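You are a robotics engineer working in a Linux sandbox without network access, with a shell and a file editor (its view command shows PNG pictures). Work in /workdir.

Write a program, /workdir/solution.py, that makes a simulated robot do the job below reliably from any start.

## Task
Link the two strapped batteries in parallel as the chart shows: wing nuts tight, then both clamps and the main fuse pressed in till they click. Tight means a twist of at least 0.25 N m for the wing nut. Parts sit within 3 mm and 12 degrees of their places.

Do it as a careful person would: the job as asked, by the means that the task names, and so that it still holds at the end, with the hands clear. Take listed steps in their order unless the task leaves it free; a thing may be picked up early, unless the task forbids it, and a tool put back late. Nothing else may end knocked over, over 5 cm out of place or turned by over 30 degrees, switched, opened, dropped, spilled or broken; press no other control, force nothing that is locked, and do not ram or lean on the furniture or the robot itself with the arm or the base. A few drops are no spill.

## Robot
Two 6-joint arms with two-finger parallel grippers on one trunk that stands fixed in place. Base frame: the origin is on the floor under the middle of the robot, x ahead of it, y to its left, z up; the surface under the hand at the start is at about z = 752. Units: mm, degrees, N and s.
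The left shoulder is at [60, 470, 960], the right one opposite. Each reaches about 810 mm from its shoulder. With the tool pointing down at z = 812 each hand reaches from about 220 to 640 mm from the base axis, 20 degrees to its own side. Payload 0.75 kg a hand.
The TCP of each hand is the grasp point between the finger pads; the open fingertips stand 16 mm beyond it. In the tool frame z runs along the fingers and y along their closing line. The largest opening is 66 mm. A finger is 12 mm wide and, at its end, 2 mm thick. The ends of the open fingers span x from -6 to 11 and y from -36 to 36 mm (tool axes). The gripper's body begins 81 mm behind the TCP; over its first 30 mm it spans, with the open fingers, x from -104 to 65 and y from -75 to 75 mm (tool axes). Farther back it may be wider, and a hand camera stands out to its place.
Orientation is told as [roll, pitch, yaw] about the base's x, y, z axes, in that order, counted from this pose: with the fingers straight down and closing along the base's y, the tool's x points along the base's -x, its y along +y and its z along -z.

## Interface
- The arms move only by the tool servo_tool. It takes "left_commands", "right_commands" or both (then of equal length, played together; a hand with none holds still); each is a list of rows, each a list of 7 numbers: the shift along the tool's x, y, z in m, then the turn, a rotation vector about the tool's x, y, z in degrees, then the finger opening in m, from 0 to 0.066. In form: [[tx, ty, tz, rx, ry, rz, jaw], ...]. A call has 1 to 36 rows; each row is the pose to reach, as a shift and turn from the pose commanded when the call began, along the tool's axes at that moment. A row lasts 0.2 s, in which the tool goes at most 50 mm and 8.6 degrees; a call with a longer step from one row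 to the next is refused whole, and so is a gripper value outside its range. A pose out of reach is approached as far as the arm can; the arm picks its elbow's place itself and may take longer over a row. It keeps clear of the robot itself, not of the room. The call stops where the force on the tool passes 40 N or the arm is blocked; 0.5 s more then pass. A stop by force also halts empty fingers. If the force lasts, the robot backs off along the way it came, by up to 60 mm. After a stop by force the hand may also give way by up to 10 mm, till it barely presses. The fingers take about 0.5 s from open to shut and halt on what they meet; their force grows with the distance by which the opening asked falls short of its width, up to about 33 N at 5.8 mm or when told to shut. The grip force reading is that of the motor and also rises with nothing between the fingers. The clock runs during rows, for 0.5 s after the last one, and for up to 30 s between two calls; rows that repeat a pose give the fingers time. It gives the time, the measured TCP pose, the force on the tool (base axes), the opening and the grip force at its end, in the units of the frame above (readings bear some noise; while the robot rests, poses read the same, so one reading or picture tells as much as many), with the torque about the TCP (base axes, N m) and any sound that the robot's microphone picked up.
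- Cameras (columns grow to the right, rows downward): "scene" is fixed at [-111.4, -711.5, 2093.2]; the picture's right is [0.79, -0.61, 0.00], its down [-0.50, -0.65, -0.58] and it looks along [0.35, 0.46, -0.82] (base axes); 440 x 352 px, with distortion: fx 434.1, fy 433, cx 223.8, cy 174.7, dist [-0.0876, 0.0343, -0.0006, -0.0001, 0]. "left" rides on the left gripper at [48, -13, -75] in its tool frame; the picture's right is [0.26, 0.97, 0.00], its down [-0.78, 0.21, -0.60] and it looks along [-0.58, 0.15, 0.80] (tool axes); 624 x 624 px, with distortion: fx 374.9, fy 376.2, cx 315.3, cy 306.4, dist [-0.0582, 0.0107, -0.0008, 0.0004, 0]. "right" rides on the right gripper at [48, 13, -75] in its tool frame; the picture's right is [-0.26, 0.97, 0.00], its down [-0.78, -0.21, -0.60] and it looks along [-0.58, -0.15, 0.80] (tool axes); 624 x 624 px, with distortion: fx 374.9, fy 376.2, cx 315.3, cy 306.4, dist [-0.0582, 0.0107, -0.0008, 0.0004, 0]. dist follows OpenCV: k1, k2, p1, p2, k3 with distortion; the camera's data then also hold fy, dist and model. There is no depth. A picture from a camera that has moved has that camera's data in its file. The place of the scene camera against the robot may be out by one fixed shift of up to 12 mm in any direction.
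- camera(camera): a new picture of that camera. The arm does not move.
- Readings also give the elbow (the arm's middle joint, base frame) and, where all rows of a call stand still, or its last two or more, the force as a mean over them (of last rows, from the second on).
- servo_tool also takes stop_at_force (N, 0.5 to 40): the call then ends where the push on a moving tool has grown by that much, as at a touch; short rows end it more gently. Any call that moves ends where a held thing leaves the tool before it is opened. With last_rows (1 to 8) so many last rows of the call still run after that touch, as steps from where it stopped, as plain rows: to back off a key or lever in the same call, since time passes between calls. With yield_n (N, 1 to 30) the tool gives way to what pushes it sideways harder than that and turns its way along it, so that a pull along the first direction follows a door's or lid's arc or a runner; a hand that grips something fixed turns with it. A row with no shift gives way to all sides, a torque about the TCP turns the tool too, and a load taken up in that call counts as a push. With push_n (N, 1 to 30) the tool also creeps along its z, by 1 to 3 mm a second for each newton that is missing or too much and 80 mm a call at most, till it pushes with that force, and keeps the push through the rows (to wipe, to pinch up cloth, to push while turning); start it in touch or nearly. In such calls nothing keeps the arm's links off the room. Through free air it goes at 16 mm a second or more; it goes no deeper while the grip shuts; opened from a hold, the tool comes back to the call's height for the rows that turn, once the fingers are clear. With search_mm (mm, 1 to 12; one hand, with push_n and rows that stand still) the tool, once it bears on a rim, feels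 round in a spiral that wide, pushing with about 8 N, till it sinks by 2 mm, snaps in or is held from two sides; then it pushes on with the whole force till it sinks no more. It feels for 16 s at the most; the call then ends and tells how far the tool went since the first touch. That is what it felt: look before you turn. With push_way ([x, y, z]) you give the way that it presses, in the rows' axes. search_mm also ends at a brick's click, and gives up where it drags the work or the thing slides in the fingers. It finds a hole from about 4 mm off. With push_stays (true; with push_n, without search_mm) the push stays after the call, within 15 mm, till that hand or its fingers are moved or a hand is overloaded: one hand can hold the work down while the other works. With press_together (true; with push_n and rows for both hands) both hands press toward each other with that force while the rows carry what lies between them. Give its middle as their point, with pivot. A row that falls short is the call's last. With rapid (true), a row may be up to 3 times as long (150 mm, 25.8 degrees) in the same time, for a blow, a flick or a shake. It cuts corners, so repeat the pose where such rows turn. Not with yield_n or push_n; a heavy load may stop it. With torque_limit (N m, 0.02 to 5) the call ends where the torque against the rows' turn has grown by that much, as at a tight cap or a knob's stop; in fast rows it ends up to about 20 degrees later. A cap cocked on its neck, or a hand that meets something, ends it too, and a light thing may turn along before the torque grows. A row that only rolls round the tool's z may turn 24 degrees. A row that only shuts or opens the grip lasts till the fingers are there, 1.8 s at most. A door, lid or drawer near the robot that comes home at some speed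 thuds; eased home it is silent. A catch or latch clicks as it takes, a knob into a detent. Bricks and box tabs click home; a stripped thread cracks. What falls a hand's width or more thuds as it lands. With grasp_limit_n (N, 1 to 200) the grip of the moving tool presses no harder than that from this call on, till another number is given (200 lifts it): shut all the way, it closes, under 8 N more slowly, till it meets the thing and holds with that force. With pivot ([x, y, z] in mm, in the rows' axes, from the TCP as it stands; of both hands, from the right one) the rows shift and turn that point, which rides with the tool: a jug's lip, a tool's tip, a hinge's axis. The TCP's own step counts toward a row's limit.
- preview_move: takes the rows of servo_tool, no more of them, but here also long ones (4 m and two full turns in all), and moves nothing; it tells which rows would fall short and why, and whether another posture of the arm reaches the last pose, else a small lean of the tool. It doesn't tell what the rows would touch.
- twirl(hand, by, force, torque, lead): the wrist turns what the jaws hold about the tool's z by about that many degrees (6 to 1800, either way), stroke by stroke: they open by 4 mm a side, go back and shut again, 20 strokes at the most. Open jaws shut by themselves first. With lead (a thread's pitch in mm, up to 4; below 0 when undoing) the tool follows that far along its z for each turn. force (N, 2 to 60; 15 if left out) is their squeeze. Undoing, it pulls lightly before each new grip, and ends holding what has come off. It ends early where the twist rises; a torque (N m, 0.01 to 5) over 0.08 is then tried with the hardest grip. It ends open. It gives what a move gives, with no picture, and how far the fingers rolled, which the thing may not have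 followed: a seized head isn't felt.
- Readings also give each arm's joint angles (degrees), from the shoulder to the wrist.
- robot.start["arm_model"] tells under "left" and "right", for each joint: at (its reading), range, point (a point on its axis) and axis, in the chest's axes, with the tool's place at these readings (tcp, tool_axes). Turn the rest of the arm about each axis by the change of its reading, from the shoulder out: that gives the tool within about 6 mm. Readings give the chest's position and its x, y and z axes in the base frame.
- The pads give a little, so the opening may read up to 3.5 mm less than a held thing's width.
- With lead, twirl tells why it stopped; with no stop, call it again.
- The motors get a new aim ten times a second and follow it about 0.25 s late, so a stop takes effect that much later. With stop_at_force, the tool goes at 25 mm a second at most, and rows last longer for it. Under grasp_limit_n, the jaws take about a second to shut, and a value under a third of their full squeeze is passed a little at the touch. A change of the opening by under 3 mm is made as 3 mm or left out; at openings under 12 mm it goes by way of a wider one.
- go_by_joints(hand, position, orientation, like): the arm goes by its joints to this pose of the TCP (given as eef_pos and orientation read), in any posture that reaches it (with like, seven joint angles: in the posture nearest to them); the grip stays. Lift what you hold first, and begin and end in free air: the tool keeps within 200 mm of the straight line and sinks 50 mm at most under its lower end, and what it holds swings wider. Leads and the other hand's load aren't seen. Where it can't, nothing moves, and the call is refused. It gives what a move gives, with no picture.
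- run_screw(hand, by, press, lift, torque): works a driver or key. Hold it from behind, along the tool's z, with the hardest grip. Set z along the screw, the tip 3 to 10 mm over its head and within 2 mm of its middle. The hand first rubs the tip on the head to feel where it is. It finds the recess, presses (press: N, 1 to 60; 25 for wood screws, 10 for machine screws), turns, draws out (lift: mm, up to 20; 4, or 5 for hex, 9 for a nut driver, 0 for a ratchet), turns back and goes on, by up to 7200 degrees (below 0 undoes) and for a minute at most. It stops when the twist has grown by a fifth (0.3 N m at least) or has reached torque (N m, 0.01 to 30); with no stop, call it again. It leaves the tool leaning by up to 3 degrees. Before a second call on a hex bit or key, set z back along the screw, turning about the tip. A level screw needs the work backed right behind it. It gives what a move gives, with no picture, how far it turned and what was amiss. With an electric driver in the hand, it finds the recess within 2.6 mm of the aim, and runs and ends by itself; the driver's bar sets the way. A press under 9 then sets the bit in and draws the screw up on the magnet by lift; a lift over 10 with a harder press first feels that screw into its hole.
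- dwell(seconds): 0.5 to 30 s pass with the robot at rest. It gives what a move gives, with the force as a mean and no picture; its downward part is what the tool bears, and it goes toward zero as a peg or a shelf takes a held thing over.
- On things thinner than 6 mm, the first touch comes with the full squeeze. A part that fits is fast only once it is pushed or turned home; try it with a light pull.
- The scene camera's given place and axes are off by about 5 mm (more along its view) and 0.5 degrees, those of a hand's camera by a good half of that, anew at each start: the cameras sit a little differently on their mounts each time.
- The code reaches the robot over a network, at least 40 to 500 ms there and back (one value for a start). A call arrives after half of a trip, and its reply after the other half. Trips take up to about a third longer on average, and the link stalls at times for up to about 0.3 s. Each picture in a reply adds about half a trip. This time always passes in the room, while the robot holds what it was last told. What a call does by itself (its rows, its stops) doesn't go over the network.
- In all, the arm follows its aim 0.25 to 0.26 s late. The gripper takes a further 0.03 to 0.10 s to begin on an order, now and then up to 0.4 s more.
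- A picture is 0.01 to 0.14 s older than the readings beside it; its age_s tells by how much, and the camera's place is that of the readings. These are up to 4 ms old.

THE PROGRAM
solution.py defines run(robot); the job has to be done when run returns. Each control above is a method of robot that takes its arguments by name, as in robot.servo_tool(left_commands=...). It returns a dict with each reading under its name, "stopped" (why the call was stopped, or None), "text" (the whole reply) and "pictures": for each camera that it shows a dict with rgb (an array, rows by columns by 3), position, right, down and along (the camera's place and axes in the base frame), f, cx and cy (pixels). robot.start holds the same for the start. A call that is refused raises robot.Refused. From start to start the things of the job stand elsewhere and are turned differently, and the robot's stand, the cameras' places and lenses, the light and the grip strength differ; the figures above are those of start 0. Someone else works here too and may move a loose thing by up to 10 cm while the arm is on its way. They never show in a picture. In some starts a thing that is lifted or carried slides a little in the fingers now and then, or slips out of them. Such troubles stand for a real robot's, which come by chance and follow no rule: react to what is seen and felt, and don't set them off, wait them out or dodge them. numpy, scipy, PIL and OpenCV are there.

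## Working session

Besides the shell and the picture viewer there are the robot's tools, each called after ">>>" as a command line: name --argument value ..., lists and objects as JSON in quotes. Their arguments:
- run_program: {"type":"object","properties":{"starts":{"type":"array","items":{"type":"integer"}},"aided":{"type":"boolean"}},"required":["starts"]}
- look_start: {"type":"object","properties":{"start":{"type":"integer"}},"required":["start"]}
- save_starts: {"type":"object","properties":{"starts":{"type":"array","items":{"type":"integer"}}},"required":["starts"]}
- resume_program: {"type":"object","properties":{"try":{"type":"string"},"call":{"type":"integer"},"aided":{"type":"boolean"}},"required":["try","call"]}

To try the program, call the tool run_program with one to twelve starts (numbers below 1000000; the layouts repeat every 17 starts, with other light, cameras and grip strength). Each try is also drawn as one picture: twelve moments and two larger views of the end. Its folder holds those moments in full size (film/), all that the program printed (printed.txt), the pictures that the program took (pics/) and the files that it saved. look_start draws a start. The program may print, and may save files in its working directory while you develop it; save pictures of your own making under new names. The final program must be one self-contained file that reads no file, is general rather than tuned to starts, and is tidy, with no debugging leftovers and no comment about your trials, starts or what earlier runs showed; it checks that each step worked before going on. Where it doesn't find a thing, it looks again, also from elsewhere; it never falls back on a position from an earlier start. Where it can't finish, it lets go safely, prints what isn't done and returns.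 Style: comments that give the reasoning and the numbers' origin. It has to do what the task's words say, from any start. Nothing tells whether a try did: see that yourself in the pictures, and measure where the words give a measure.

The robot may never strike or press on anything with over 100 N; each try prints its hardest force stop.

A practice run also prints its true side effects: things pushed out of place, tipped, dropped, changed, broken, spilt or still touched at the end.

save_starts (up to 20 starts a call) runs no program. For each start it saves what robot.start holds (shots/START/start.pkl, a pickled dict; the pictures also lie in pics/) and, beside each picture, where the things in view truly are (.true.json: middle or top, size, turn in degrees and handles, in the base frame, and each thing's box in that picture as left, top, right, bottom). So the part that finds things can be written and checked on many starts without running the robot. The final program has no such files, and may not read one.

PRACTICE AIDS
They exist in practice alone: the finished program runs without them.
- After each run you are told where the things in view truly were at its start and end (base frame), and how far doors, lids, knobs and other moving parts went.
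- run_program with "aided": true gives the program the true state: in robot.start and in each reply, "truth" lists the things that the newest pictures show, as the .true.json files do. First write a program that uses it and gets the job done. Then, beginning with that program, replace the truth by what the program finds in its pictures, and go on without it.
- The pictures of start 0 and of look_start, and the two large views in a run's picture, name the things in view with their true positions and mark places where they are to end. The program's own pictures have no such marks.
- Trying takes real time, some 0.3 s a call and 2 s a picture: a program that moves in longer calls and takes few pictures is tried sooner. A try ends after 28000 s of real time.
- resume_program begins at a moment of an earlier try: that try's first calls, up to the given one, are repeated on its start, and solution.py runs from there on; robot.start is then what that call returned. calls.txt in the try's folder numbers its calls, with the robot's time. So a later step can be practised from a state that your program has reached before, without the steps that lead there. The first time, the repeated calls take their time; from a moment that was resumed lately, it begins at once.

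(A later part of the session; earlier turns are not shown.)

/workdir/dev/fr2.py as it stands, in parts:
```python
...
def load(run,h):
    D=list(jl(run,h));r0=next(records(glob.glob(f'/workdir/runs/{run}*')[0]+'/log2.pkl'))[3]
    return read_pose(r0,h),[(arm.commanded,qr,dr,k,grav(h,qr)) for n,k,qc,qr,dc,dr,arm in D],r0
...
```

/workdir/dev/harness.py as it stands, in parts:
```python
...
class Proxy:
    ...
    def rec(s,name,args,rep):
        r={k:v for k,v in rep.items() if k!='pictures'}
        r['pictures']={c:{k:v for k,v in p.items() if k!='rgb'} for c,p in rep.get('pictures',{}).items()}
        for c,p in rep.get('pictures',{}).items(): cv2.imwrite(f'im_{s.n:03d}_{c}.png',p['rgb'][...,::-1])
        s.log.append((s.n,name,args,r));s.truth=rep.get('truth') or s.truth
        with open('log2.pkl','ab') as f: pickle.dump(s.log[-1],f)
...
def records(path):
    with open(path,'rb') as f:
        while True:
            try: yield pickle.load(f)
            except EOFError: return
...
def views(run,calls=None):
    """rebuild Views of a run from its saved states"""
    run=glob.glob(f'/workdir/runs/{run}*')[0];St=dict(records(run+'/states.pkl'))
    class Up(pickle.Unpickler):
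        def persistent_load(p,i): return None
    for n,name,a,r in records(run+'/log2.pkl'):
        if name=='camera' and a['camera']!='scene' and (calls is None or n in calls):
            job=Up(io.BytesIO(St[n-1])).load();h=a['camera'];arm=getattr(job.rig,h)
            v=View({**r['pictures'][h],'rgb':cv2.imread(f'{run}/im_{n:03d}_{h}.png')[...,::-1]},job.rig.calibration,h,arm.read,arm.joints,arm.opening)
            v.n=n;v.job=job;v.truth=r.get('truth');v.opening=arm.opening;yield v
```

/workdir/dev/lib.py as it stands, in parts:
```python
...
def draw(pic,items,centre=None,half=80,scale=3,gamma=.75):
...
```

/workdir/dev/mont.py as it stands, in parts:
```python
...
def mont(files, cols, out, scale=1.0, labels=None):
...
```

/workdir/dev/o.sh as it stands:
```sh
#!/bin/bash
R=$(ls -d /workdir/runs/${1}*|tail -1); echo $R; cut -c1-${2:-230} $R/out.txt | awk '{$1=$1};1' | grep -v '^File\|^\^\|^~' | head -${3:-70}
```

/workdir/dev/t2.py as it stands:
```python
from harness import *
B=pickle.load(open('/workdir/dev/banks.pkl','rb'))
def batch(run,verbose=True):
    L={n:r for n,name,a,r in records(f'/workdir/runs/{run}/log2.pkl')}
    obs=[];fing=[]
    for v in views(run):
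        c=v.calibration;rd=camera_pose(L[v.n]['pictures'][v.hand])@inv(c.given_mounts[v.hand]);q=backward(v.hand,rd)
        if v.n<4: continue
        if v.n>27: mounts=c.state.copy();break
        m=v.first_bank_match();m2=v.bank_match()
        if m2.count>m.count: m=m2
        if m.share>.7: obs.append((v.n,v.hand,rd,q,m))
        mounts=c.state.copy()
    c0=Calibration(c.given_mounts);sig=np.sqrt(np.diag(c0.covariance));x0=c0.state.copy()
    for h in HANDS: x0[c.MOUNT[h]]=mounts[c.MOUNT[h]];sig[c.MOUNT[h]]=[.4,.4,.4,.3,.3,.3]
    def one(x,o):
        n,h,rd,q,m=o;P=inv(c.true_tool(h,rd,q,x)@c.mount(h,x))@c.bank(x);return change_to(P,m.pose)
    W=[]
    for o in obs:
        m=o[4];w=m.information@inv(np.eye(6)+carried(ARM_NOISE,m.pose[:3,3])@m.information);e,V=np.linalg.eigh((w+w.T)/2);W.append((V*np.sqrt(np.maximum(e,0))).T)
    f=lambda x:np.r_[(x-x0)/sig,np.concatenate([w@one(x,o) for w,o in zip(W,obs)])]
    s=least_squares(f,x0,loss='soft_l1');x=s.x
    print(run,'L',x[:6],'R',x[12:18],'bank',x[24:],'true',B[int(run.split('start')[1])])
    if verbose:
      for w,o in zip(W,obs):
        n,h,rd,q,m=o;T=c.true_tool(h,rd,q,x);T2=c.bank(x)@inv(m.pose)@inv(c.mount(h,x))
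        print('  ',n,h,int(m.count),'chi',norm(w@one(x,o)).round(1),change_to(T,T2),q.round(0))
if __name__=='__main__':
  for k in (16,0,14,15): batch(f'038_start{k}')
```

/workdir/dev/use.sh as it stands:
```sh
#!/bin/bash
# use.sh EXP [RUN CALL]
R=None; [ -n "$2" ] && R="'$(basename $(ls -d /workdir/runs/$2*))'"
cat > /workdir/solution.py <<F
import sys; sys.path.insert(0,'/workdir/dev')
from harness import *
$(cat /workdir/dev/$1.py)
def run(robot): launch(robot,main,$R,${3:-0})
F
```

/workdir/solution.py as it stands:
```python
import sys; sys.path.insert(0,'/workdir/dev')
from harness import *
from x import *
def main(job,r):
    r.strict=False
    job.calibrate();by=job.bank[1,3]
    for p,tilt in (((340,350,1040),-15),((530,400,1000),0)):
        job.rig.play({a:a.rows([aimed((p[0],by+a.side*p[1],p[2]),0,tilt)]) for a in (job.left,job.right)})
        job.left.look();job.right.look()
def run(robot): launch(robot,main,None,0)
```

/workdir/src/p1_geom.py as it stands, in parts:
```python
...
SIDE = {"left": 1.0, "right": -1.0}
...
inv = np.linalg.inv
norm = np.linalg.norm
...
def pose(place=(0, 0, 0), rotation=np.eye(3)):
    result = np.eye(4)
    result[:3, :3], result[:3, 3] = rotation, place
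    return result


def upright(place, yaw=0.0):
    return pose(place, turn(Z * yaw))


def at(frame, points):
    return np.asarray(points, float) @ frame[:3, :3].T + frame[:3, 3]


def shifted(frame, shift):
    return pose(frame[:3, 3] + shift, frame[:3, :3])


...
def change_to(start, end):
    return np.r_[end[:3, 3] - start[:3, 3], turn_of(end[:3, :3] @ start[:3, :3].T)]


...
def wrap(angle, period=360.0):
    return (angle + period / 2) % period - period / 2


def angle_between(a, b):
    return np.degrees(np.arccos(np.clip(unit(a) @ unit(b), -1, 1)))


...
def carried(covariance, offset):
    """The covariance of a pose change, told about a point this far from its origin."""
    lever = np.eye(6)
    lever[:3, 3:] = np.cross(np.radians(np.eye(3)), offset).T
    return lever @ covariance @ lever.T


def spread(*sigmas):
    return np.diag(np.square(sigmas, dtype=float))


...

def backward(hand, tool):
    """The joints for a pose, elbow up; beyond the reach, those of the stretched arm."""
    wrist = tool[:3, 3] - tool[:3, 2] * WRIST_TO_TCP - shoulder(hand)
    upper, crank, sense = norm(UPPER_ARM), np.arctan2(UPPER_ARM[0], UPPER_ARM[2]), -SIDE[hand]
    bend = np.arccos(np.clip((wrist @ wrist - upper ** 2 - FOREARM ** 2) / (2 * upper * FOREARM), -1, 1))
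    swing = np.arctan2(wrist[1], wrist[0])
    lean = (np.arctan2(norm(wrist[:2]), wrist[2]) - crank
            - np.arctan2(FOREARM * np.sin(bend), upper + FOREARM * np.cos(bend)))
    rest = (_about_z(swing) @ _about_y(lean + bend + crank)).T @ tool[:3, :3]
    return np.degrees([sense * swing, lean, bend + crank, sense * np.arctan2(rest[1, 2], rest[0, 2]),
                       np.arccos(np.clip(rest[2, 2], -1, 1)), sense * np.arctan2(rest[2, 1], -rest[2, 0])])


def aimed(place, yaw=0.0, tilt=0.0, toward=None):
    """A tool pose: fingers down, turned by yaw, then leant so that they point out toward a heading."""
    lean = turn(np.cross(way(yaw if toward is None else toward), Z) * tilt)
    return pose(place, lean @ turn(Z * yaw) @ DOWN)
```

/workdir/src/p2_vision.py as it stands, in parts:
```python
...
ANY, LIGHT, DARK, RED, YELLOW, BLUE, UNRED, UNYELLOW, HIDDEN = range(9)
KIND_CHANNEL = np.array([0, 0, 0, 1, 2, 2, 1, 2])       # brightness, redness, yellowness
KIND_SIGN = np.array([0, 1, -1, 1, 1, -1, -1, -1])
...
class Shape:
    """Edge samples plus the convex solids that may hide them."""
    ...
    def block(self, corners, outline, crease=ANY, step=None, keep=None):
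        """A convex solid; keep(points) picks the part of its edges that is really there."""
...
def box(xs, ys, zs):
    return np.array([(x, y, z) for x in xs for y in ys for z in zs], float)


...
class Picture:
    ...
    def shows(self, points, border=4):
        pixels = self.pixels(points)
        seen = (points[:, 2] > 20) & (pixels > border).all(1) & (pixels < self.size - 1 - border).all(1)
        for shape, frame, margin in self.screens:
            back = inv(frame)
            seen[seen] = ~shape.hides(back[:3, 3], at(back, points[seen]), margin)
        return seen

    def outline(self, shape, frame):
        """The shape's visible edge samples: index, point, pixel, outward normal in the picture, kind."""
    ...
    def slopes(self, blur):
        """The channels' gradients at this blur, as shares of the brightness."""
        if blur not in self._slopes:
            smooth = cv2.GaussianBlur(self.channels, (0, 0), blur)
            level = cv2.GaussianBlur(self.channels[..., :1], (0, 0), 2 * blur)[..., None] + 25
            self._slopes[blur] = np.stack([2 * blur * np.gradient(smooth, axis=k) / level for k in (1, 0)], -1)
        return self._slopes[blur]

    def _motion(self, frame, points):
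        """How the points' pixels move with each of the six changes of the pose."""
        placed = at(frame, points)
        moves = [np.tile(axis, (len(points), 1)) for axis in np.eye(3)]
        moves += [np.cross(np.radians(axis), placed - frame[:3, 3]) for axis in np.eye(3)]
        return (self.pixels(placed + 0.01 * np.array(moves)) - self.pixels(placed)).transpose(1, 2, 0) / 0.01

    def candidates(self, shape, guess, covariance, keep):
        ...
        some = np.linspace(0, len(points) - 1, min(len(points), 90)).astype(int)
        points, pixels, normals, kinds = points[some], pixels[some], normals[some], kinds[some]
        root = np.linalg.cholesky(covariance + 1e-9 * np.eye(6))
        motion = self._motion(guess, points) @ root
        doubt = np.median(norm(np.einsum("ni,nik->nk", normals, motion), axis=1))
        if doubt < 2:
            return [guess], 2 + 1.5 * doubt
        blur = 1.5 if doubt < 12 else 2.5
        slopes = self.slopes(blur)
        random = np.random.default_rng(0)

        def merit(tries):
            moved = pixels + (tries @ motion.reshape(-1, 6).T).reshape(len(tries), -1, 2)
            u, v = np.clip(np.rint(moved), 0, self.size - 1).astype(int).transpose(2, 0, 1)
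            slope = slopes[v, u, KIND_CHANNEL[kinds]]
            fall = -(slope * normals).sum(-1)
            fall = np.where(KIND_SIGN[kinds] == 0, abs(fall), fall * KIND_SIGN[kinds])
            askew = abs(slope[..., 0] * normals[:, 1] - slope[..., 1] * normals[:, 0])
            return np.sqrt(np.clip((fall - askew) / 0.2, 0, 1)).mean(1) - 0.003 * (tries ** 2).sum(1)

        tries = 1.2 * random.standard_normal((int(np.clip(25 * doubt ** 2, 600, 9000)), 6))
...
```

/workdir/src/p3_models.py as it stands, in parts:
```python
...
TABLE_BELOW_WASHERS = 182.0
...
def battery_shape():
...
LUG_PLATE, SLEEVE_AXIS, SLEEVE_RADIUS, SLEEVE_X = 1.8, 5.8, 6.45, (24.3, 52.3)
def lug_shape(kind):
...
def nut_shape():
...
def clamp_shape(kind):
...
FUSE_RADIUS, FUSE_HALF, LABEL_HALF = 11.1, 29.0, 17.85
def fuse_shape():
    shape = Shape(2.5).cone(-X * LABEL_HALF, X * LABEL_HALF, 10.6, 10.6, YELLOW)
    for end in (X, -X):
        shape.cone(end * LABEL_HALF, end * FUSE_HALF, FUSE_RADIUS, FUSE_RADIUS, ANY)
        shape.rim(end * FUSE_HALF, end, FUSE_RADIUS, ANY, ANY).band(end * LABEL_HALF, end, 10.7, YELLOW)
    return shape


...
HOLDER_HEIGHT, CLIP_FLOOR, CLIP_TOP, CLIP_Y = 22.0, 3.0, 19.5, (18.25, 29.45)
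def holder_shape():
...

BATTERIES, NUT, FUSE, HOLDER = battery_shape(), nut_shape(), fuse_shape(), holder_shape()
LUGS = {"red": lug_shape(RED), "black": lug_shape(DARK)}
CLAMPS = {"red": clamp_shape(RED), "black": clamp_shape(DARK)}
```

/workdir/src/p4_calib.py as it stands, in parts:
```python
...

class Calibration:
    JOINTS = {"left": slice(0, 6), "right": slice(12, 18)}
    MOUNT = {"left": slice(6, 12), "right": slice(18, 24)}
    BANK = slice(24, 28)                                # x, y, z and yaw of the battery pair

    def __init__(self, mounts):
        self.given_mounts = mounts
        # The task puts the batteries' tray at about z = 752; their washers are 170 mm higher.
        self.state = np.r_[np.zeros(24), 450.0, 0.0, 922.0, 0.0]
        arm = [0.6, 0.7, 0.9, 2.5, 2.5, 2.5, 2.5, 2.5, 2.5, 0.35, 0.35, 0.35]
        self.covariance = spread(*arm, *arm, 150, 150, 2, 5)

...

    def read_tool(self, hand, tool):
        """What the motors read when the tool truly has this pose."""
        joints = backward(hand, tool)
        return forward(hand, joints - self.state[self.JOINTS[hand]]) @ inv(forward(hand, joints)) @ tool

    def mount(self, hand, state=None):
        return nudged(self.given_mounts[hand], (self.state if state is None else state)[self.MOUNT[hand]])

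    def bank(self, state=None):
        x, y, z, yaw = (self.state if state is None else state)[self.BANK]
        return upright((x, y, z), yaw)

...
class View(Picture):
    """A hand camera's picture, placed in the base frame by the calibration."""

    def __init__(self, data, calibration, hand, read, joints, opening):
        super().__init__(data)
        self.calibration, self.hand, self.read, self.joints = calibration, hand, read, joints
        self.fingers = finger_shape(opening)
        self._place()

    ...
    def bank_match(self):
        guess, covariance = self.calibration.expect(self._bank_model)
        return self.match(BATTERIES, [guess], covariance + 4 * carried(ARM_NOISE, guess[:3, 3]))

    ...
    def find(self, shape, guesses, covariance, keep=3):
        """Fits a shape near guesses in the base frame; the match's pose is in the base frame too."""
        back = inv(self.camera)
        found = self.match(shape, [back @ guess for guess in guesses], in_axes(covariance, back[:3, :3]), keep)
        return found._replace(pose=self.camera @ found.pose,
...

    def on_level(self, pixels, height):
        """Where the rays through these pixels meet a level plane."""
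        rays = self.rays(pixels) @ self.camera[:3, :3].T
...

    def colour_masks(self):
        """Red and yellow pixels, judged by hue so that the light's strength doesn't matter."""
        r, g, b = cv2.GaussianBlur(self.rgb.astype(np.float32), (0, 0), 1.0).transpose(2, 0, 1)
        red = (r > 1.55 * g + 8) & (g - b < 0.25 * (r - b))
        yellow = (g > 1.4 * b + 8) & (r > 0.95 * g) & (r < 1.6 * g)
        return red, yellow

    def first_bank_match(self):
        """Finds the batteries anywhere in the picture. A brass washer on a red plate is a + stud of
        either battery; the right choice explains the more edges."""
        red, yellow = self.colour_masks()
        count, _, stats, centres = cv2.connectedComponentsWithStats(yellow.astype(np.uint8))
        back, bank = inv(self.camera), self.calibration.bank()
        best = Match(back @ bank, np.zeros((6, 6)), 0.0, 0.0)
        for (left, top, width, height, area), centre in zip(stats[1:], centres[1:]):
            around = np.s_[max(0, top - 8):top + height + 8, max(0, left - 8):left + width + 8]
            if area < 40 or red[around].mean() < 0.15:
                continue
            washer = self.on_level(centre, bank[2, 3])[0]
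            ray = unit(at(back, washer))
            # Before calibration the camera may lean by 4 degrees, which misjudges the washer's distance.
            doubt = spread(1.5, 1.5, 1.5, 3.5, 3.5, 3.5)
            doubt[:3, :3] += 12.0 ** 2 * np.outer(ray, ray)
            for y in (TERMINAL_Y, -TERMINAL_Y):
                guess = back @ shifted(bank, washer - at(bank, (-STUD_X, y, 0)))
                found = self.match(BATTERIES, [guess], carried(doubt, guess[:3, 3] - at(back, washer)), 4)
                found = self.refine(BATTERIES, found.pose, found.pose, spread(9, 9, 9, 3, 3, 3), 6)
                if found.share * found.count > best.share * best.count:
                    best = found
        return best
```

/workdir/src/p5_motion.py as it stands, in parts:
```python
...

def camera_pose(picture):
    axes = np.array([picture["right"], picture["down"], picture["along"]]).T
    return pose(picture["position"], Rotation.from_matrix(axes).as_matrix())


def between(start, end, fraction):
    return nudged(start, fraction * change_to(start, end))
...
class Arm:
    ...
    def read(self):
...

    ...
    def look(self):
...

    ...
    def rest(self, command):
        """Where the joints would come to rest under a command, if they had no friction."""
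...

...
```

```bash
cd /workdir/dev; cat > t3.py <<'E'
from harness import *
B=pickle.load(open('/workdir/dev/banks.pkl','rb'))
def raw(run):
    L={n:r for n,name,a,r in records(f'/workdir/runs/{run}/log2.pkl')};b=B[int(run.split('start')[1])];bank=upright(b[:3],b[3]);print(run)
    for v in views(run):
        c=v.calibration;rd=camera_pose(L[v.n]['pictures'][v.hand])@inv(c.given_mounts[v.hand]);q=backward(v.hand,rd)
        if v.n<4 or v.n>27: continue
        m=v.first_bank_match();m2=v.bank_match()
        if m2.count>m.count: m=m2
        if m.share<.7: continue
        T=bank@inv(m.pose)@inv(c.mount(v.hand))
        print('  ',v.n,v.hand,int(m.count),q.round(0),'dq',backward(v.hand,T)-q,change_to(rd,T))
for k in (16,14,2): raw(f'038_start{k}')
E
python t3.py; grep -n "truth\|battery" ../runs/038_start16/printed.txt | head
```

```text
038_start16
   5 left 326 [65. 18. 57. -8. 97. 43.] dq [ 2.97 -1.28  2.28 -6.07  1.17  1.03] [-7.67  8.81  1.16  4.09 -4.41 -0.22]
   7 left 383 [ 69.  40.  22. -10. 111.  45.] dq [ 2.73 -3.57 10.61 -5.24 -1.41  2.12] [-12.35  12.27 -17.     6.51  -2.72   1.27]
   9 left 374 [61. 15. 69.  5. 92. -8.] dq [ 3.   -1.1   0.67 -5.85  0.97  1.  ] [-6.17  5.52  3.87  3.19 -4.8  -1.33]
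   11 left 104 [ 70.  21.  68.  -8.  94. 120.] dq [ 3.1  -1.07  2.11 -5.97  1.21  1.25] [-6.96  8.84  2.03  3.82 -5.12 -1.64]
   15 left 294 [64. 14. 81.  1. 78. 51.] dq [ 2.98 -1.11  2.08 -5.99  0.83  0.97] [-7.46  9.45 -2.53  4.01 -4.62 -2.56]
   18 right 382 [ 66.  27.  42.  -9. 103.  44.] dq [ 0.04  0.38 -0.76  2.73  2.86  0.16] [-11.88  -2.76  -1.56  -1.15   3.45   0.53]
   20 right 308 [ 60.   5.  85.  -2.  87. -12.] dq [ 0.14  0.08 -0.18  3.01  2.35  0.26] [-13.59  -0.78   0.12  -0.46   3.73  -0.15]
   22 right 84 [ 70.  12.  86. -15.  88. 121.] dq [ 0.32  0.25 -0.34  2.56  3.01  0.48] [-13.17  -4.63  -0.92  -1.73   3.16  -1.21]
   24 right 127 [ 44.   4. 100.  -8.  44.  37.] dq [ 0.32 -0.03 -0.16  2.28  2.89  0.72] [-10.88  -0.4   -4.48  -0.05   3.61  -1.18]
   26 right 199 [64.  6. 97. -7. 73. 49.] dq [ 0.15  0.3  -0.5   2.85  2.91  0.26] [-12.68  -2.56  -0.81  -1.21   3.62  -1.  ]
038_start14
   5 left 299 [64. 19. 55. -8. 98. 43.] dq [ 0.2  -0.63  1.47  5.03 -3.05  0.8 ] [-14.29 -13.89  -2.86  -4.16   3.44  -1.05]
   7 left 348 [ 44.  -0.  91.  -5.  91. -27.] dq [ 0.19  0.03  0.24  5.25 -2.75  0.77] [ -7.13 -20.12  -2.16  -5.52   1.82   0.58]
   9 left 95 [ 56.   3.  97. -20.  87. 107.] dq [-0.54 -0.34  0.47  5.34 -2.67  0.17] [ -9.08 -12.67  -6.51  -5.05   3.09   0.86]
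   11 left 105 [29.  4. 99. -1. 49. 16.] dq [-0.14  0.48 -0.59  6.11 -1.75  0.14] [  0.5  -16.78   3.48  -6.16   1.22   1.74]
   13 left 261 [ 49.  -1. 104.  -9.  75.  33.] dq [-0.14 -0.24  0.1   5.35 -1.97  0.4 ] [ -9.01 -15.64  -0.58  -5.11   2.54   1.52]
   16 right 260 [ 67.  27.  41.  -9. 103.  44.] dq [ 1.3  -2.62  4.83 -1.68 -1.2   6.6 ] [-8.74 -7.22 -1.88 -0.18 -0.74 -5.55]
   18 right 321 [ 61.  46.  19.   1. 114. -12.] dq [ 0.92 -7.12 14.02 -1.42 -6.34  6.1 ] [-8.81 -8.09 -2.98 -1.13 -0.81 -5.75]
   20 right 67 [ 69.  51.  21. -13. 115. 110.] dq [ 0.74 -6.48 12.94 -0.4  -5.24  7.56] [ -8.12 -10.1   -1.8   -0.38  -1.7   -5.51]
   22 right 101 [50. 34. 56. -7. 62. 40.] dq [ 0.64 -3.83  6.67 -3.26 -1.77  6.68] [ -9.36 -15.63  -1.18  -0.2    0.03  -4.86]
   24 right 222 [64. 40. 42. -3. 95. 46.] dq [ 0.74 -3.03  5.89 -1.36 -2.05  6.07] [-6.91 -9.44 -2.33 -0.89 -0.89 -5.33]
038_start2
   5 left 301 [65. 18. 56. -8. 97. 43.] dq [ 1.24 -0.39  0.42 -0.21  3.42 -3.53] [-14.13   7.97  -0.5    3.77   1.17  -4.17]
   7 left 314 [ 69.  43.  15. -10. 114.  44.] dq [ 0.89 -3.85  7.58  0.19 -0.29 -3.14] [-13.03  10.12  -2.11   3.75   1.2   -4.11]
   9 left 228 [60.  2. 77. -7. 92. 39.] dq [ 1.78 -0.73  0.74 -0.31  3.51 -3.03] [-17.16   7.74  -0.61   3.69   1.38  -4.24]
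```

```bash
cd /workdir/dev; cat > t4.py <<'E'
from harness import *
for n,name,a,r in records(f'/workdir/runs/038_start16/log2.pkl'):
    if 3<n<16: print(n,name,len(a.get('left_commands',[])),r.get('time'),r.get('left_contact_force'),r.get('left_ft_torque'),r.get('stopped'),[(k,v) for k,v in r['pictures'].get('left',{}).items() if k in('age_s','f','fy','cx','cy')])
ims=[]
for v in views('038_start16',[5,7,9]):
    m=v.first_bank_match();ims.append(draw(v,[(BATTERIES,m.pose),(v.fingers,inv(v.calibration.mount('left')))],scale=1))
mont(ims,3,'/workdir/view/a.png',1)
E
python t4.py
```

```text
4 servo_tool 11 6.7 [-1.5, 6.4, -4.2] [-0.03, 0.02, -0.05] None []
5 camera 0 None None None None [('f', 374.9), ('cx', 315.3), ('cy', 306.4), ('fy', 376.2), ('age_s', 0.021)]
6 servo_tool 3 8.5 [-2.2, 7.0, -3.5] [-0.05, -0.02, -0.06] None []
7 camera 0 None None None None [('f', 374.9), ('cx', 315.3), ('cy', 306.4), ('fy', 376.2), ('age_s', 0.036)]
8 servo_tool 8 11.3 [2.9, -6.0, 2.4] [-0.01, -0.01, 0.02] None []
9 camera 0 None None None None [('f', 374.9), ('cx', 315.3), ('cy', 306.4), ('fy', 376.2), ('age_s', 0.038)]
10 servo_tool 17 15.9 [-1.4, 5.1, -2.4] [-0.09, -0.01, -0.06] None []
11 camera 0 None None None None [('f', 374.9), ('cx', 315.3), ('cy', 306.4), ('fy', 376.2), ('age_s', 0.051)]
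12 servo_tool 9 18.9 [0.6, -1.7, 2.8] [0.05, 0.08, 0.01] None []
13 camera 0 None None None None [('f', 374.9), ('cx', 315.3), ('cy', 306.4), ('fy', 376.2), ('age_s', 0.03)]
14 servo_tool 5 21.1 [-2.6, 5.0, -1.7] [-0.02, -0.1, -0.06] None []
15 camera 0 None None None None [('f', 374.9), ('cx', 315.3), ('cy', 306.4), ('fy', 376.2), ('age_s', 0.041)]
```

View /workdir/view/a.png

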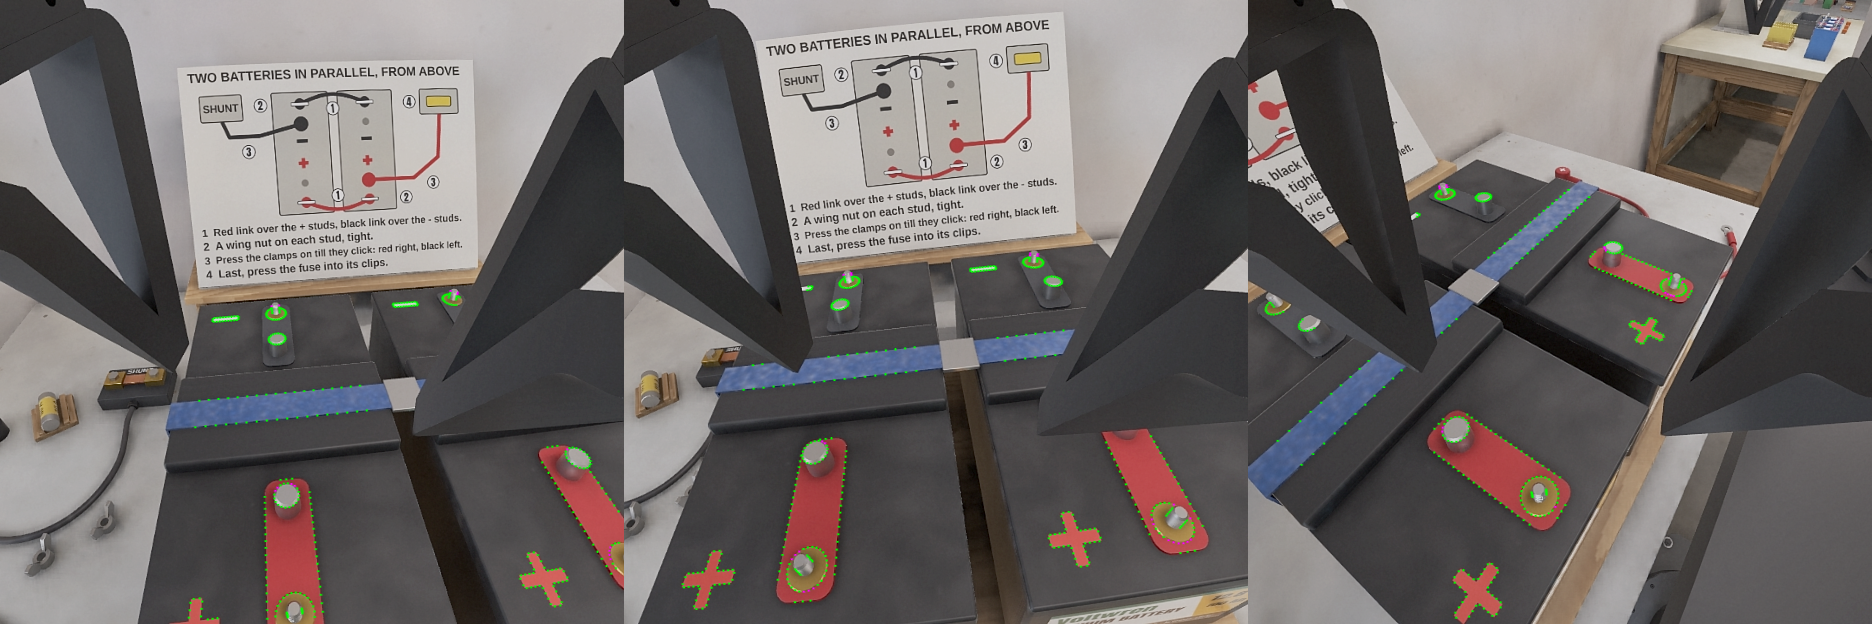

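```bash
cd /workdir; cat > dev/e24.py <<'E'
from x import *
def main(job,r):
    a=job.left;bank=upright((402.08,-21.74,921.99),.59);c=job.rig.calibration
    def lk(l):
        p=r.camera(camera='left')['pictures']['left'];rd=camera_pose(p)@inv(c.given_mounts['left'])
        v=View(p,c,'left',rd,backward('left',rd),66);m=v.first_bank_match();T=bank@inv(m.pose)@inv(c.mount('left'))
        print(l,p['age_s'],int(m.count),rd[:3,3],backward('left',rd).round(1),change_to(rd,T))
    lk('a');lk('b');r.dwell(seconds=1);lk('c')
    P=lambda y:aimed((285,y+40,1115),yaw=-20,tilt=12)
    a.go(P(15));lk('back');lk('back2')
    a.go(P(-70),speed=10);lk('slow');lk('slow2')
    a.go(P(15),speed=10);lk('back slow');
    a.go(P(-70));lk('fast');lk('fast2')
E
dev/use.sh e24 038_start16 6
```

```text
(no output)
```

>>> resume_program --try "038_start16" --call 6 --aided true

```text
start 16: the program ran to its end; ended at 25 s after 15 calls; force stops 0; side effects: none; picture: runs/039_start16/film.png
truly, at the start (base frame, mm): red ring lug middle [290.0, -340.0, 746.0], turned -120.0 degrees; red ring lug middle [284.0, -503.0, 746.0], turned 115.0 degrees; black ring lug middle [337.0, 461.0, 746.0], turned -77.0 degrees; black ring lug middle [294.0, 304.0, 746.0], turned 47.0 degrees; wing nut middle [379.0, -304.0, 751.0], turned -31.0 degrees; wing nut middle [295.0, -418.0, 751.0], turned 30.0 degrees; red push-on clamp middle [621.0, -500.0, 752.0], turned 180.0 degrees; wing nut middle [428.0, 278.0, 751.0], turned -14.0 degrees; wing nut middle [397.0, 334.0, 751.0], turned -5.0 degrees; main fuse middle [588.0, 402.0, 759.0], turned 28.0 degrees; black link middle [340.0, 375.0, 745.0]
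truly, at the end (base frame, mm): red ring lug middle [290.0, -340.0, 746.0], turned -120.0 degrees; red ring lug middle [284.0, -503.0, 746.0], turned 115.0 degrees; black ring lug middle [337.0, 461.0, 746.0], turned -77.0 degrees; black ring lug middle [294.0, 304.0, 746.0], turned 47.0 degrees; wing nut middle [379.0, -304.0, 751.0], turned -31.0 degrees; wing nut middle [295.0, -418.0, 751.0], turned 30.0 degrees; red push-on clamp middle [621.0, -500.0, 752.0], turned 180.0 degrees; wing nut middle [428.0, 278.0, 751.0], turned -14.0 degrees; wing nut middle [397.0, 334.0, 751.0], turned -5.0 degrees; main fuse middle [588.0, 402.0, 759.0], turned 28.0 degrees; red link middle [261.0, -420.0, 745.0]; red feed middle [485.0, -421.0, 745.0]
```

```bash
cd /workdir; dev/o.sh 039
```

```text
/workdir/runs/039_start16
[7 t8] a 0.036 383 [ 276.71 -11.24 1098.15] [ 69.1 39.7 22.1 -9.6 110.8 45.1] [-12.55 12.19 -16.9 6.53 -2.73 1.27]
[8 t8] b 0.023 401 [ 276.97 -11.8 1098.62] [ 69.1 40.1 21.3 -9.6 111.1 45.1] [-12.2 10.5 -1.34 3.32 -3.84 1.49]
[10 t8] c 0.028 400 [ 276.9 -12.17 1098.86] [ 69.2 40.4 20.8 -9.6 111.3 45. ] [-12.14 10.76 -1.37 3.29 -3.83 1.53]
[12 t14] back 0.026 311 [ 284.25 54.54 1112.33] [65.2 20.2 52.8 -8.5 99.9 42.9] [-4.88 2.2 25.01 0.01 -6.12 0.2 ]
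[13 t14] back2 0.023 337 [ 284.64 54.25 1112.75] [65.1 20.2 52.8 -8.5 99.6 42.8] [-7.32 7.15 5.97 3.21 -4.73 0.03]
[15 t18] slow 0.049 394 [ 277.43 -11.61 1093.93] [ 69.1 41.6 19.3 -9.9 112.6 44.5] [-12.86 11.65 -4.68 3.8 -3.52 1.57]
[16 t18] slow2 0.026 396 [ 277.52 -12.05 1095.88] [ 69.2 41.6 19.1 -9.9 112.5 44.6] [-12.84 11.68 -2.15 3.25 -3.69 1.64]
[18 t22] back slow 0.048 324 [ 285.42 55.5 1112.08] [65.1 19.9 53.3 -8.8 99.4 42.9] [-7.03 6.74 7.42 2.98 -4.8 0.02]
[20 t24] fast 0.046 381 [ 278.94 -10.71 1093.98] [ 69. 40.5 21.6 -9.8 111.3 44.5] [-12.89 12.57 -17.89 6.75 -2.6 1.3 ]
[21 t24] fast2 0.037 395 [ 278.74 -11.13 1095.72] [ 69. 40.6 21. -9.8 111.4 44.5] [-11.99 10.81 -1.3 3.34 -3.83 1.49]
[21 t24] real 42
```

```bash
cd /workdir
python - <<'E'
def sub(f,a,b,n=1):
    s=open(f).read();assert s.count(a)>=1,(f,a);open(f,'w').write(s.replace(a,b))
f='src/p1_geom.py'
sub(f,'''def backward(hand, tool):
    """The joints for a pose, elbow up; beyond the reach, those of the stretched arm."""''','''def backward(hand, tool, like=np.zeros(6)):
    """The joints for a pose, elbow up; beyond the reach, those of the stretched arm.
    Of the wrist's two ways to bend it takes the one whose roll is nearer to that of like."""''')
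sub(f,'''    return np.degrees([sense * swing, lean, bend + crank, sense * np.arctan2(rest[1, 2], rest[0, 2]),
                       np.arccos(np.clip(rest[2, 2], -1, 1)), sense * np.arctan2(rest[2, 1], -rest[2, 0])])
''','''    joints = np.degrees([sense * swing, lean, bend + crank, sense * np.arctan2(rest[1, 2], rest[0, 2]),
                         np.arccos(np.clip(rest[2, 2], -1, 1)), sense * np.arctan2(rest[2, 1], -rest[2, 0])])
    if abs(wrap(joints[3] - like[3])) > 90:
        joints[3:] = wrap(joints[3] + 180), -joints[4], wrap(joints[5] + 180)
    return joints
''')
f='src/p2_vision.py'
sub(f,'''    def _motion(self, frame, points):''','''    def merit(self, pixels, normals, kinds, blur):
        """For each try, a row of pixels, how well the blurred picture's edges agree with the samples (0 to 1)."""
        u, v = np.moveaxis(np.clip(np.rint(pixels), 0, self.size - 1).astype(int), -1, 0)
        slope = self.slopes(blur)[v, u, KIND_CHANNEL[kinds]]
        fall = -(slope * normals).sum(-1)
        fall = np.where(KIND_SIGN[kinds] == 0, abs(fall), fall * KIND_SIGN[kinds])
        askew = abs(slope[..., 0] * normals[:, 1] - slope[..., 1] * normals[:, 0])
        return np.sqrt(np.clip((fall - askew) / 0.2, 0, 1)).mean(-1)

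    def _motion(self, frame, points):''')
sub(f,'''        slopes = self.slopes(blur)
        random''','''        random''')
sub(f,'''            u, v = np.clip(np.rint(moved), 0, self.size - 1).astype(int).transpose(2, 0, 1)
            slope = slopes[v, u, KIND_CHANNEL[kinds]]
            fall = -(slope * normals).sum(-1)
            fall = np.where(KIND_SIGN[kinds] == 0, abs(fall), fall * KIND_SIGN[kinds])
            askew = abs(slope[..., 0] * normals[:, 1] - slope[..., 1] * normals[:, 0])
            return np.sqrt(np.clip((fall - askew) / 0.2, 0, 1)).mean(1) - 0.003 * (tries ** 2).sum(1)
''','''            return self.merit(moved, normals, kinds, blur) - 0.003 * (tries ** 2).sum(1)
''')
f='src/p4_calib.py'
sub(f,'''    def read_tool(self, hand, tool):
        """What the motors read when the tool truly has this pose."""
        joints = backward(hand, tool)
''','''    def read_tool(self, hand, tool, like):
        """What the motors read when the tool truly has this pose."""
        joints = backward(hand, tool, like)
''')
sub(f,'''        self.calibration, self.hand, self.read, self.joints = calibration, hand, read, joints
''','''        self.calibration, self.hand = calibration, hand
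        self.read = camera_pose(data) @ inv(calibration.given_mounts[hand])
        self.joints = backward(hand, self.read, joints)
''')
sub(f,'def __init__(self, data, calibration, hand, read, joints, opening):','def __init__(self, data, calibration, hand, joints, opening):')
sub(f,'''class Calibration:''','''def camera_pose(picture):
    axes = np.array([picture["right"], picture["down"], picture["along"]]).T
    return pose(picture["position"], Rotation.from_matrix(axes).as_matrix())


class Calibration:''')
s=open(f).read()
s+='''
    def scan(self, part, level, wanted):
        """Fits of a part that lies on a level, anywhere that wanted(points) allows; the best first."""
        back, step = inv(self.camera), 3
        rows, columns = np.nonzero(self.mask(part.colour)[::step, ::step])
        if not len(rows):
            return []
        seeds = self.on_level(step * np.c_[columns, rows], level + at(part.rest, part.anchor)[2])
        seeds = seeds[wanted(seeds) & self.shows(at(back, seeds), 10)]
        # The outline changes little within 100 mm, so each such tile shares one.
        tiles, tries = np.floor(seeds[:, :2] / 100), []
        for tile in np.unique(tiles, axis=0):
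            places = seeds[(tiles == tile).all(1)]
            middle = places[norm(places - places.mean(0), axis=1).argmin()]
            for yaw in range(0, part.period, 15):
                frame = upright((0, 0, 0), yaw) @ part.rest
                frame = shifted(frame, middle - at(frame, part.anchor))
                _, points, _, normals, kinds = self.outline(part.shape, back @ frame)
                if len(points) > 15:
                    some = np.linspace(0, len(points) - 1, 50).astype(int)
                    pixels = self.pixels(at(back, at(frame, points[some]) + (places - middle)[:, None]))
                    merits = self.merit(pixels, normals[some], kinds[some], 1.5)
                    tries += [(merits[k], places[k], shifted(frame, places[k] - middle))
                              for k in np.argsort(-merits)[:4]]
        chosen = []
        for _, place, frame in sorted(tries, key=lambda one: -one[0]):
            if len(chosen) < 8 and all(norm(place - other) > 12 or angle_between(frame[:3, 0], turned[:3, 0]) > 25
                                       for other, turned in chosen):
                chosen.append((place, frame))
        doubt = spread(2.5, 2.5, 2.5, 2, 2, 7)
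        fits = [self.find(part.shape, [frame], carried(doubt, frame[:3, 3] - place), 2) for place, frame in chosen]
        return sorted((fit for fit in fits if fit.count > 20), key=lambda fit: -fit.share)
'''
s=s.replace('''    def colour_masks(self):
        """Red and yellow pixels, judged by hue so that the light's strength doesn't matter."""
        r, g, b = cv2.GaussianBlur(self.rgb.astype(np.float32), (0, 0), 1.0).transpose(2, 0, 1)
        red = (r > 1.55 * g + 8) & (g - b < 0.25 * (r - b))
        yellow = (g > 1.4 * b + 8) & (r > 0.95 * g) & (r < 1.6 * g)
        return red, yellow
''','''    def mask(self, colour):
        """The pixels of a colour, judged by hue or against their neighbours, not by the light's strength."""
        r, g, b = cv2.GaussianBlur(self.rgb.astype(np.float32), (0, 0), 1.0).transpose(2, 0, 1)
        if colour == RED:
            return (r > 1.55 * g + 8) & (g - b < 0.25 * (r - b))
        if colour == YELLOW:
            return (g > 1.4 * b + 8) & (r > 0.95 * g) & (r < 1.6 * g)
        if colour == LIGHT:
            return g > 1.25 * cv2.erode(g, np.ones((61, 61))) + 8
        return g < 0.8 * cv2.dilate(g, np.ones((61, 61)))
''').replace("red, yellow = self.colour_masks()","red, yellow = self.mask(RED), self.mask(YELLOW)")
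open(f,'w').write(s)
f='src/p5_motion.py'
sub(f,'''def camera_pose(picture):
    axes = np.array([picture["right"], picture["down"], picture["along"]]).T
    return pose(picture["position"], Rotation.from_matrix(axes).as_matrix())


''','')
f='src/p3_models.py'
sub(f,'''BATTERIES, NUT, FUSE, HOLDER = battery_shape(), nut_shape(), fuse_shape(), holder_shape()
LUGS = {"red": lug_shape(RED), "black": lug_shape(DARK)}
CLAMPS = {"red": clamp_shape(RED), "black": clamp_shape(DARK)}
''','''# What the search needs to know of a part: a point of it (anchor) that shows in the given colour, its
# pose when it lies on the level z = 0, and the turn after which it looks the same.
Part = namedtuple("Part", "name shape colour anchor rest period")

BATTERIES = battery_shape()
BATTERY_SIZE = np.array([165.0, 186.0, -2.0])           # the pair's half length, half width and top
BATTERY_BODY = Shape().block(box((-165, 165), (-186, 186), (-TABLE_BELOW_WASHERS, -4)), HIDDEN, HIDDEN)
NUT = Part("wing nut", nut_shape(), DARK, (0, 0, 8), pose(), 180)
FUSE = Part("fuse", fuse_shape(), YELLOW, (0, 0, 0), pose(Z * FUSE_RADIUS), 180)
HOLDER = Part("fuse holder", holder_shape(), DARK, (0, 0, 0), pose(Z * HOLDER_HEIGHT), 180)
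LUGS = {kind: Part(name + " lug", lug_shape(kind), kind, (38, 0, SLEEVE_AXIS), pose(Z * 0.6), 360)
        for name, kind in (("red", RED), ("black", DARK))}
CLAMPS = {kind: Part(name + " clamp", clamp_shape(kind), kind, (9, 0, 20), pose(), 360)
          for name, kind in (("red", RED), ("black", DARK))}
''')
sub('dev/harness.py',"job.rig.calibration,h,arm.read,arm.joints,arm.opening)","job.rig.calibration,h,arm.joints,arm.opening)")
E
cat > dev/t5.py <<'E'
from harness import *
import time
P={'right':[(NUT,'wing nut'),(LUGS[RED],'red ring lug'),(CLAMPS[RED],'red push-on clamp'),(HOLDER,'zz')],'left':[(NUT,'wing nut'),(LUGS[DARK],'black ring lug'),(CLAMPS[DARK],'black push-on clamp'),(FUSE,'main fuse')]}
B=pickle.load(open('/workdir/dev/banks.pkl','rb'))
for k in map(int,sys.argv[1:]):
    V=list(views(f'038_start{k}/'[:-1]+'')) if k!=1 else None
    V=V[-4:]
    for v in V:
        bank=v.calibration.bank();lv=bank[2,3]-182;b=B[k];toT=upright(b[:3],b[3])@inv(bank)
        v.screens.append((BATTERY_BODY,inv(v.camera)@bank,3))
        def wanted(p):
            q=at(inv(bank),p);return (q[:,1]*SIDE[v.hand]>200)&(abs(p[:,1])<760)&(p[:,0]>180)&(p[:,0]<800)
        for part,name in P[v.hand]:
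            t=time.time();F=v.scan(part,lv+(8 if part is FUSE else 0),wanted);out=[];seen=[]
            T=[np.array(x['centre']) for x in v.truth if x['name']==name and x['centre'][1]*SIDE[v.hand]>b[1]*SIDE[v.hand]]
            for f in F:
                p=at(toT@f.pose,(20.5,0,5) if 'lug' in name else (0,0,0))
                if any(norm(p-s)<10 for s in seen): continue
                seen.append(p);d=min([norm((p-x)[:2]) for x in T]+[999])
                out.append(f"{'*' if d<14 else ''}{f.share:.2f}/{f.count:.0f}")
            print(k,v.n,v.hand,part.name,len(T),' '.join(out[:5]),f'{time.time()-t:.1f}s')
E
cd dev; python t5.py 0 3 8
```

```text
0 27 left wing nut 2 0.67/96 0.57/77 0.56/79 0.49/95 0.46/72 1.0s
0 27 left black lug 2 0.64/77 0.64/73 0.60/68 0.58/66 0.55/65 1.6s
0 27 left black clamp 1 *0.98/90 1.6s
0 27 left fuse 1 *0.67/75 0.50/49 0.41/44 *0.40/46 0.34/38 0.3s
0 28 right wing nut 2 0.53/83 0.51/79 0.49/88 0.48/75 0.43/77 1.0s
0 28 right red lug 2 *0.93/107 0.55/63 0.54/64 0.48/57 0.45/51 0.6s
0 28 right red clamp 1 0.95/98 0.6s
0 28 right fuse holder 0 0.77/204 0.24/62 0.20/52 0.19/49 0.19/49 1.1s
0 30 left wing nut 1 0.62/105 0.60/102 0.41/49 0.41/72 0.38/73 0.8s
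0 30 left black lug 2 0.52/60 0.51/61 0.47/29 0.41/47 0.38/22 1.2s
0 30 left black clamp 1 *0.96/90 0.47/46 1.2s
0 30 left fuse 1 *0.73/82 0.51/30 0.39/45 *0.31/36 0.3s
0 31 right wing nut 2 0.52/52 0.44/84 0.42/82 0.42/81 0.39/75 0.7s
0 31 right red lug 2 0.47/56 0.44/51 0.43/51 0.40/47 0.37/43 0.5s
0 31 right red clamp 1 0.96/99 0.5s
0 31 right fuse holder 0 0.29/47 0.21/56 0.17/40 0.16/38 0.16/41 0.8s
3 27 left wing nut 2 *0.69/116 0.55/107 0.49/83 0.44/80 0.44/81 0.9s
3 27 left black lug 2 0.62/70 0.60/68 0.57/64 0.54/62 0.51/25 1.4s
3 27 left black clamp 1 0.95/87 1.5s
3 27 left fuse 1 *0.75/83 0.41/43 0.40/39 0.39/41 0.34/37 0.3s
3 28 right wing nut 2 0.49/91 0.45/83 0.43/80 0.43/74 0.43/77 1.0s
3 28 right red lug 2 *0.66/77 0.48/55 0.47/55 0.47/56 0.47/56 0.7s
3 28 right red clamp 1 *0.91/93 0.7s
3 28 right fuse holder 0 0.74/193 0.27/70 0.20/49 0.17/43 1.2s
3 30 left wing nut 2 0.62/107 0.51/74 0.50/73 0.46/84 0.46/76 0.8s
3 30 left black lug 2 0.57/68 0.54/62 0.54/62 0.52/33 0.48/55 1.3s
3 30 left black clamp 1 0.97/90 1.3s
3 30 left fuse 1 *0.78/88 0.55/46 0.35/38 0.34/37 0.4s
3 31 right wing nut 1 0.43/84 0.43/77 0.42/81 0.35/66 0.33/60 0.9s
3 31 right red lug 2 0.49/46 0.45/41 0.43/49 0.32/30 0.25/25 0.7s
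3 31 right red clamp 1 0.96/98 0.7s
3 31 right fuse holder 0 0.53/70 0.25/36 0.24/40 0.24/32 0.22/40 1.0s
8 27 left wing nut 2 0.54/73 0.52/97 0.50/74 0.46/71 0.44/68 1.0s
8 27 left black lug 2 0.80/27 0.61/73 0.61/73 0.56/63 0.50/57 1.7s
8 27 left black clamp 1 *0.93/86 1.7s
8 27 left fuse 1 *0.67/74 0.42/43 0.39/43 0.38/42 0.32/35 0.3s
8 28 right wing nut 2 0.51/94 0.50/93 0.50/77 0.48/74 0.47/84 1.1s
8 28 right red lug 2 *0.72/83 0.51/58 0.47/55 0.45/50 0.45/54 0.7s
8 28 right red clamp 1 *0.95/97 0.8s
8 28 right fuse holder 0 0.76/199 0.28/73 0.17/44 0.17/43 1.4s
8 30 left wing nut 2 0.55/94 0.52/73 0.48/71 0.48/82 0.48/68 0.9s
8 30 left black lug 2 0.57/64 0.48/36 0.44/52 0.41/49 0.40/30 1.3s
8 30 left black clamp 1 *0.94/88 1.3s
8 30 left fuse 1 *0.78/88 0.49/48 0.32/35 *0.28/31 0.3s
8 31 right wing nut 2 0.42/82 0.39/76 0.37/68 0.35/40 0.31/56 0.9s
8 31 right red lug 1 0.44/53 0.43/51 0.42/49 0.37/42 0.37/42 0.7s
8 31 right red clamp 1 *0.98/101 0.6s
8 31 right fuse holder 0 0.66/80 0.26/37 0.20/34 0.17/38 0.14/37 1.1s
```

```bash
cd /workdir/dev; cat > t6.py <<'E'
from harness import *
B=pickle.load(open('/workdir/dev/banks.pkl','rb'))
ims=[]
for k,n,parts in ((0,27,(NUT,LUGS[DARK])),(0,28,(NUT,LUGS[RED])),(8,27,(NUT,LUGS[DARK]))):
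    v=next(views(f'038_start{k}',[n]));bank=v.calibration.bank();lv=bank[2,3]-182
    v.screens.append((BATTERY_BODY,inv(v.camera)@bank,3))
    def wanted(p):
        q=at(inv(bank),p);return (q[:,1]*SIDE[v.hand]>200)&(abs(p[:,1])<760)&(p[:,0]>180)&(p[:,0]<800)
    it=[(p.shape,inv(v.camera)@f.pose) for p in parts for f in v.scan(p,lv,wanted)[:4]]
    ims.append(draw(v,it,scale=1))
mont(ims,3,'/workdir/view/a.png',1)
E
python t6.py
```

```text
(no output)
```

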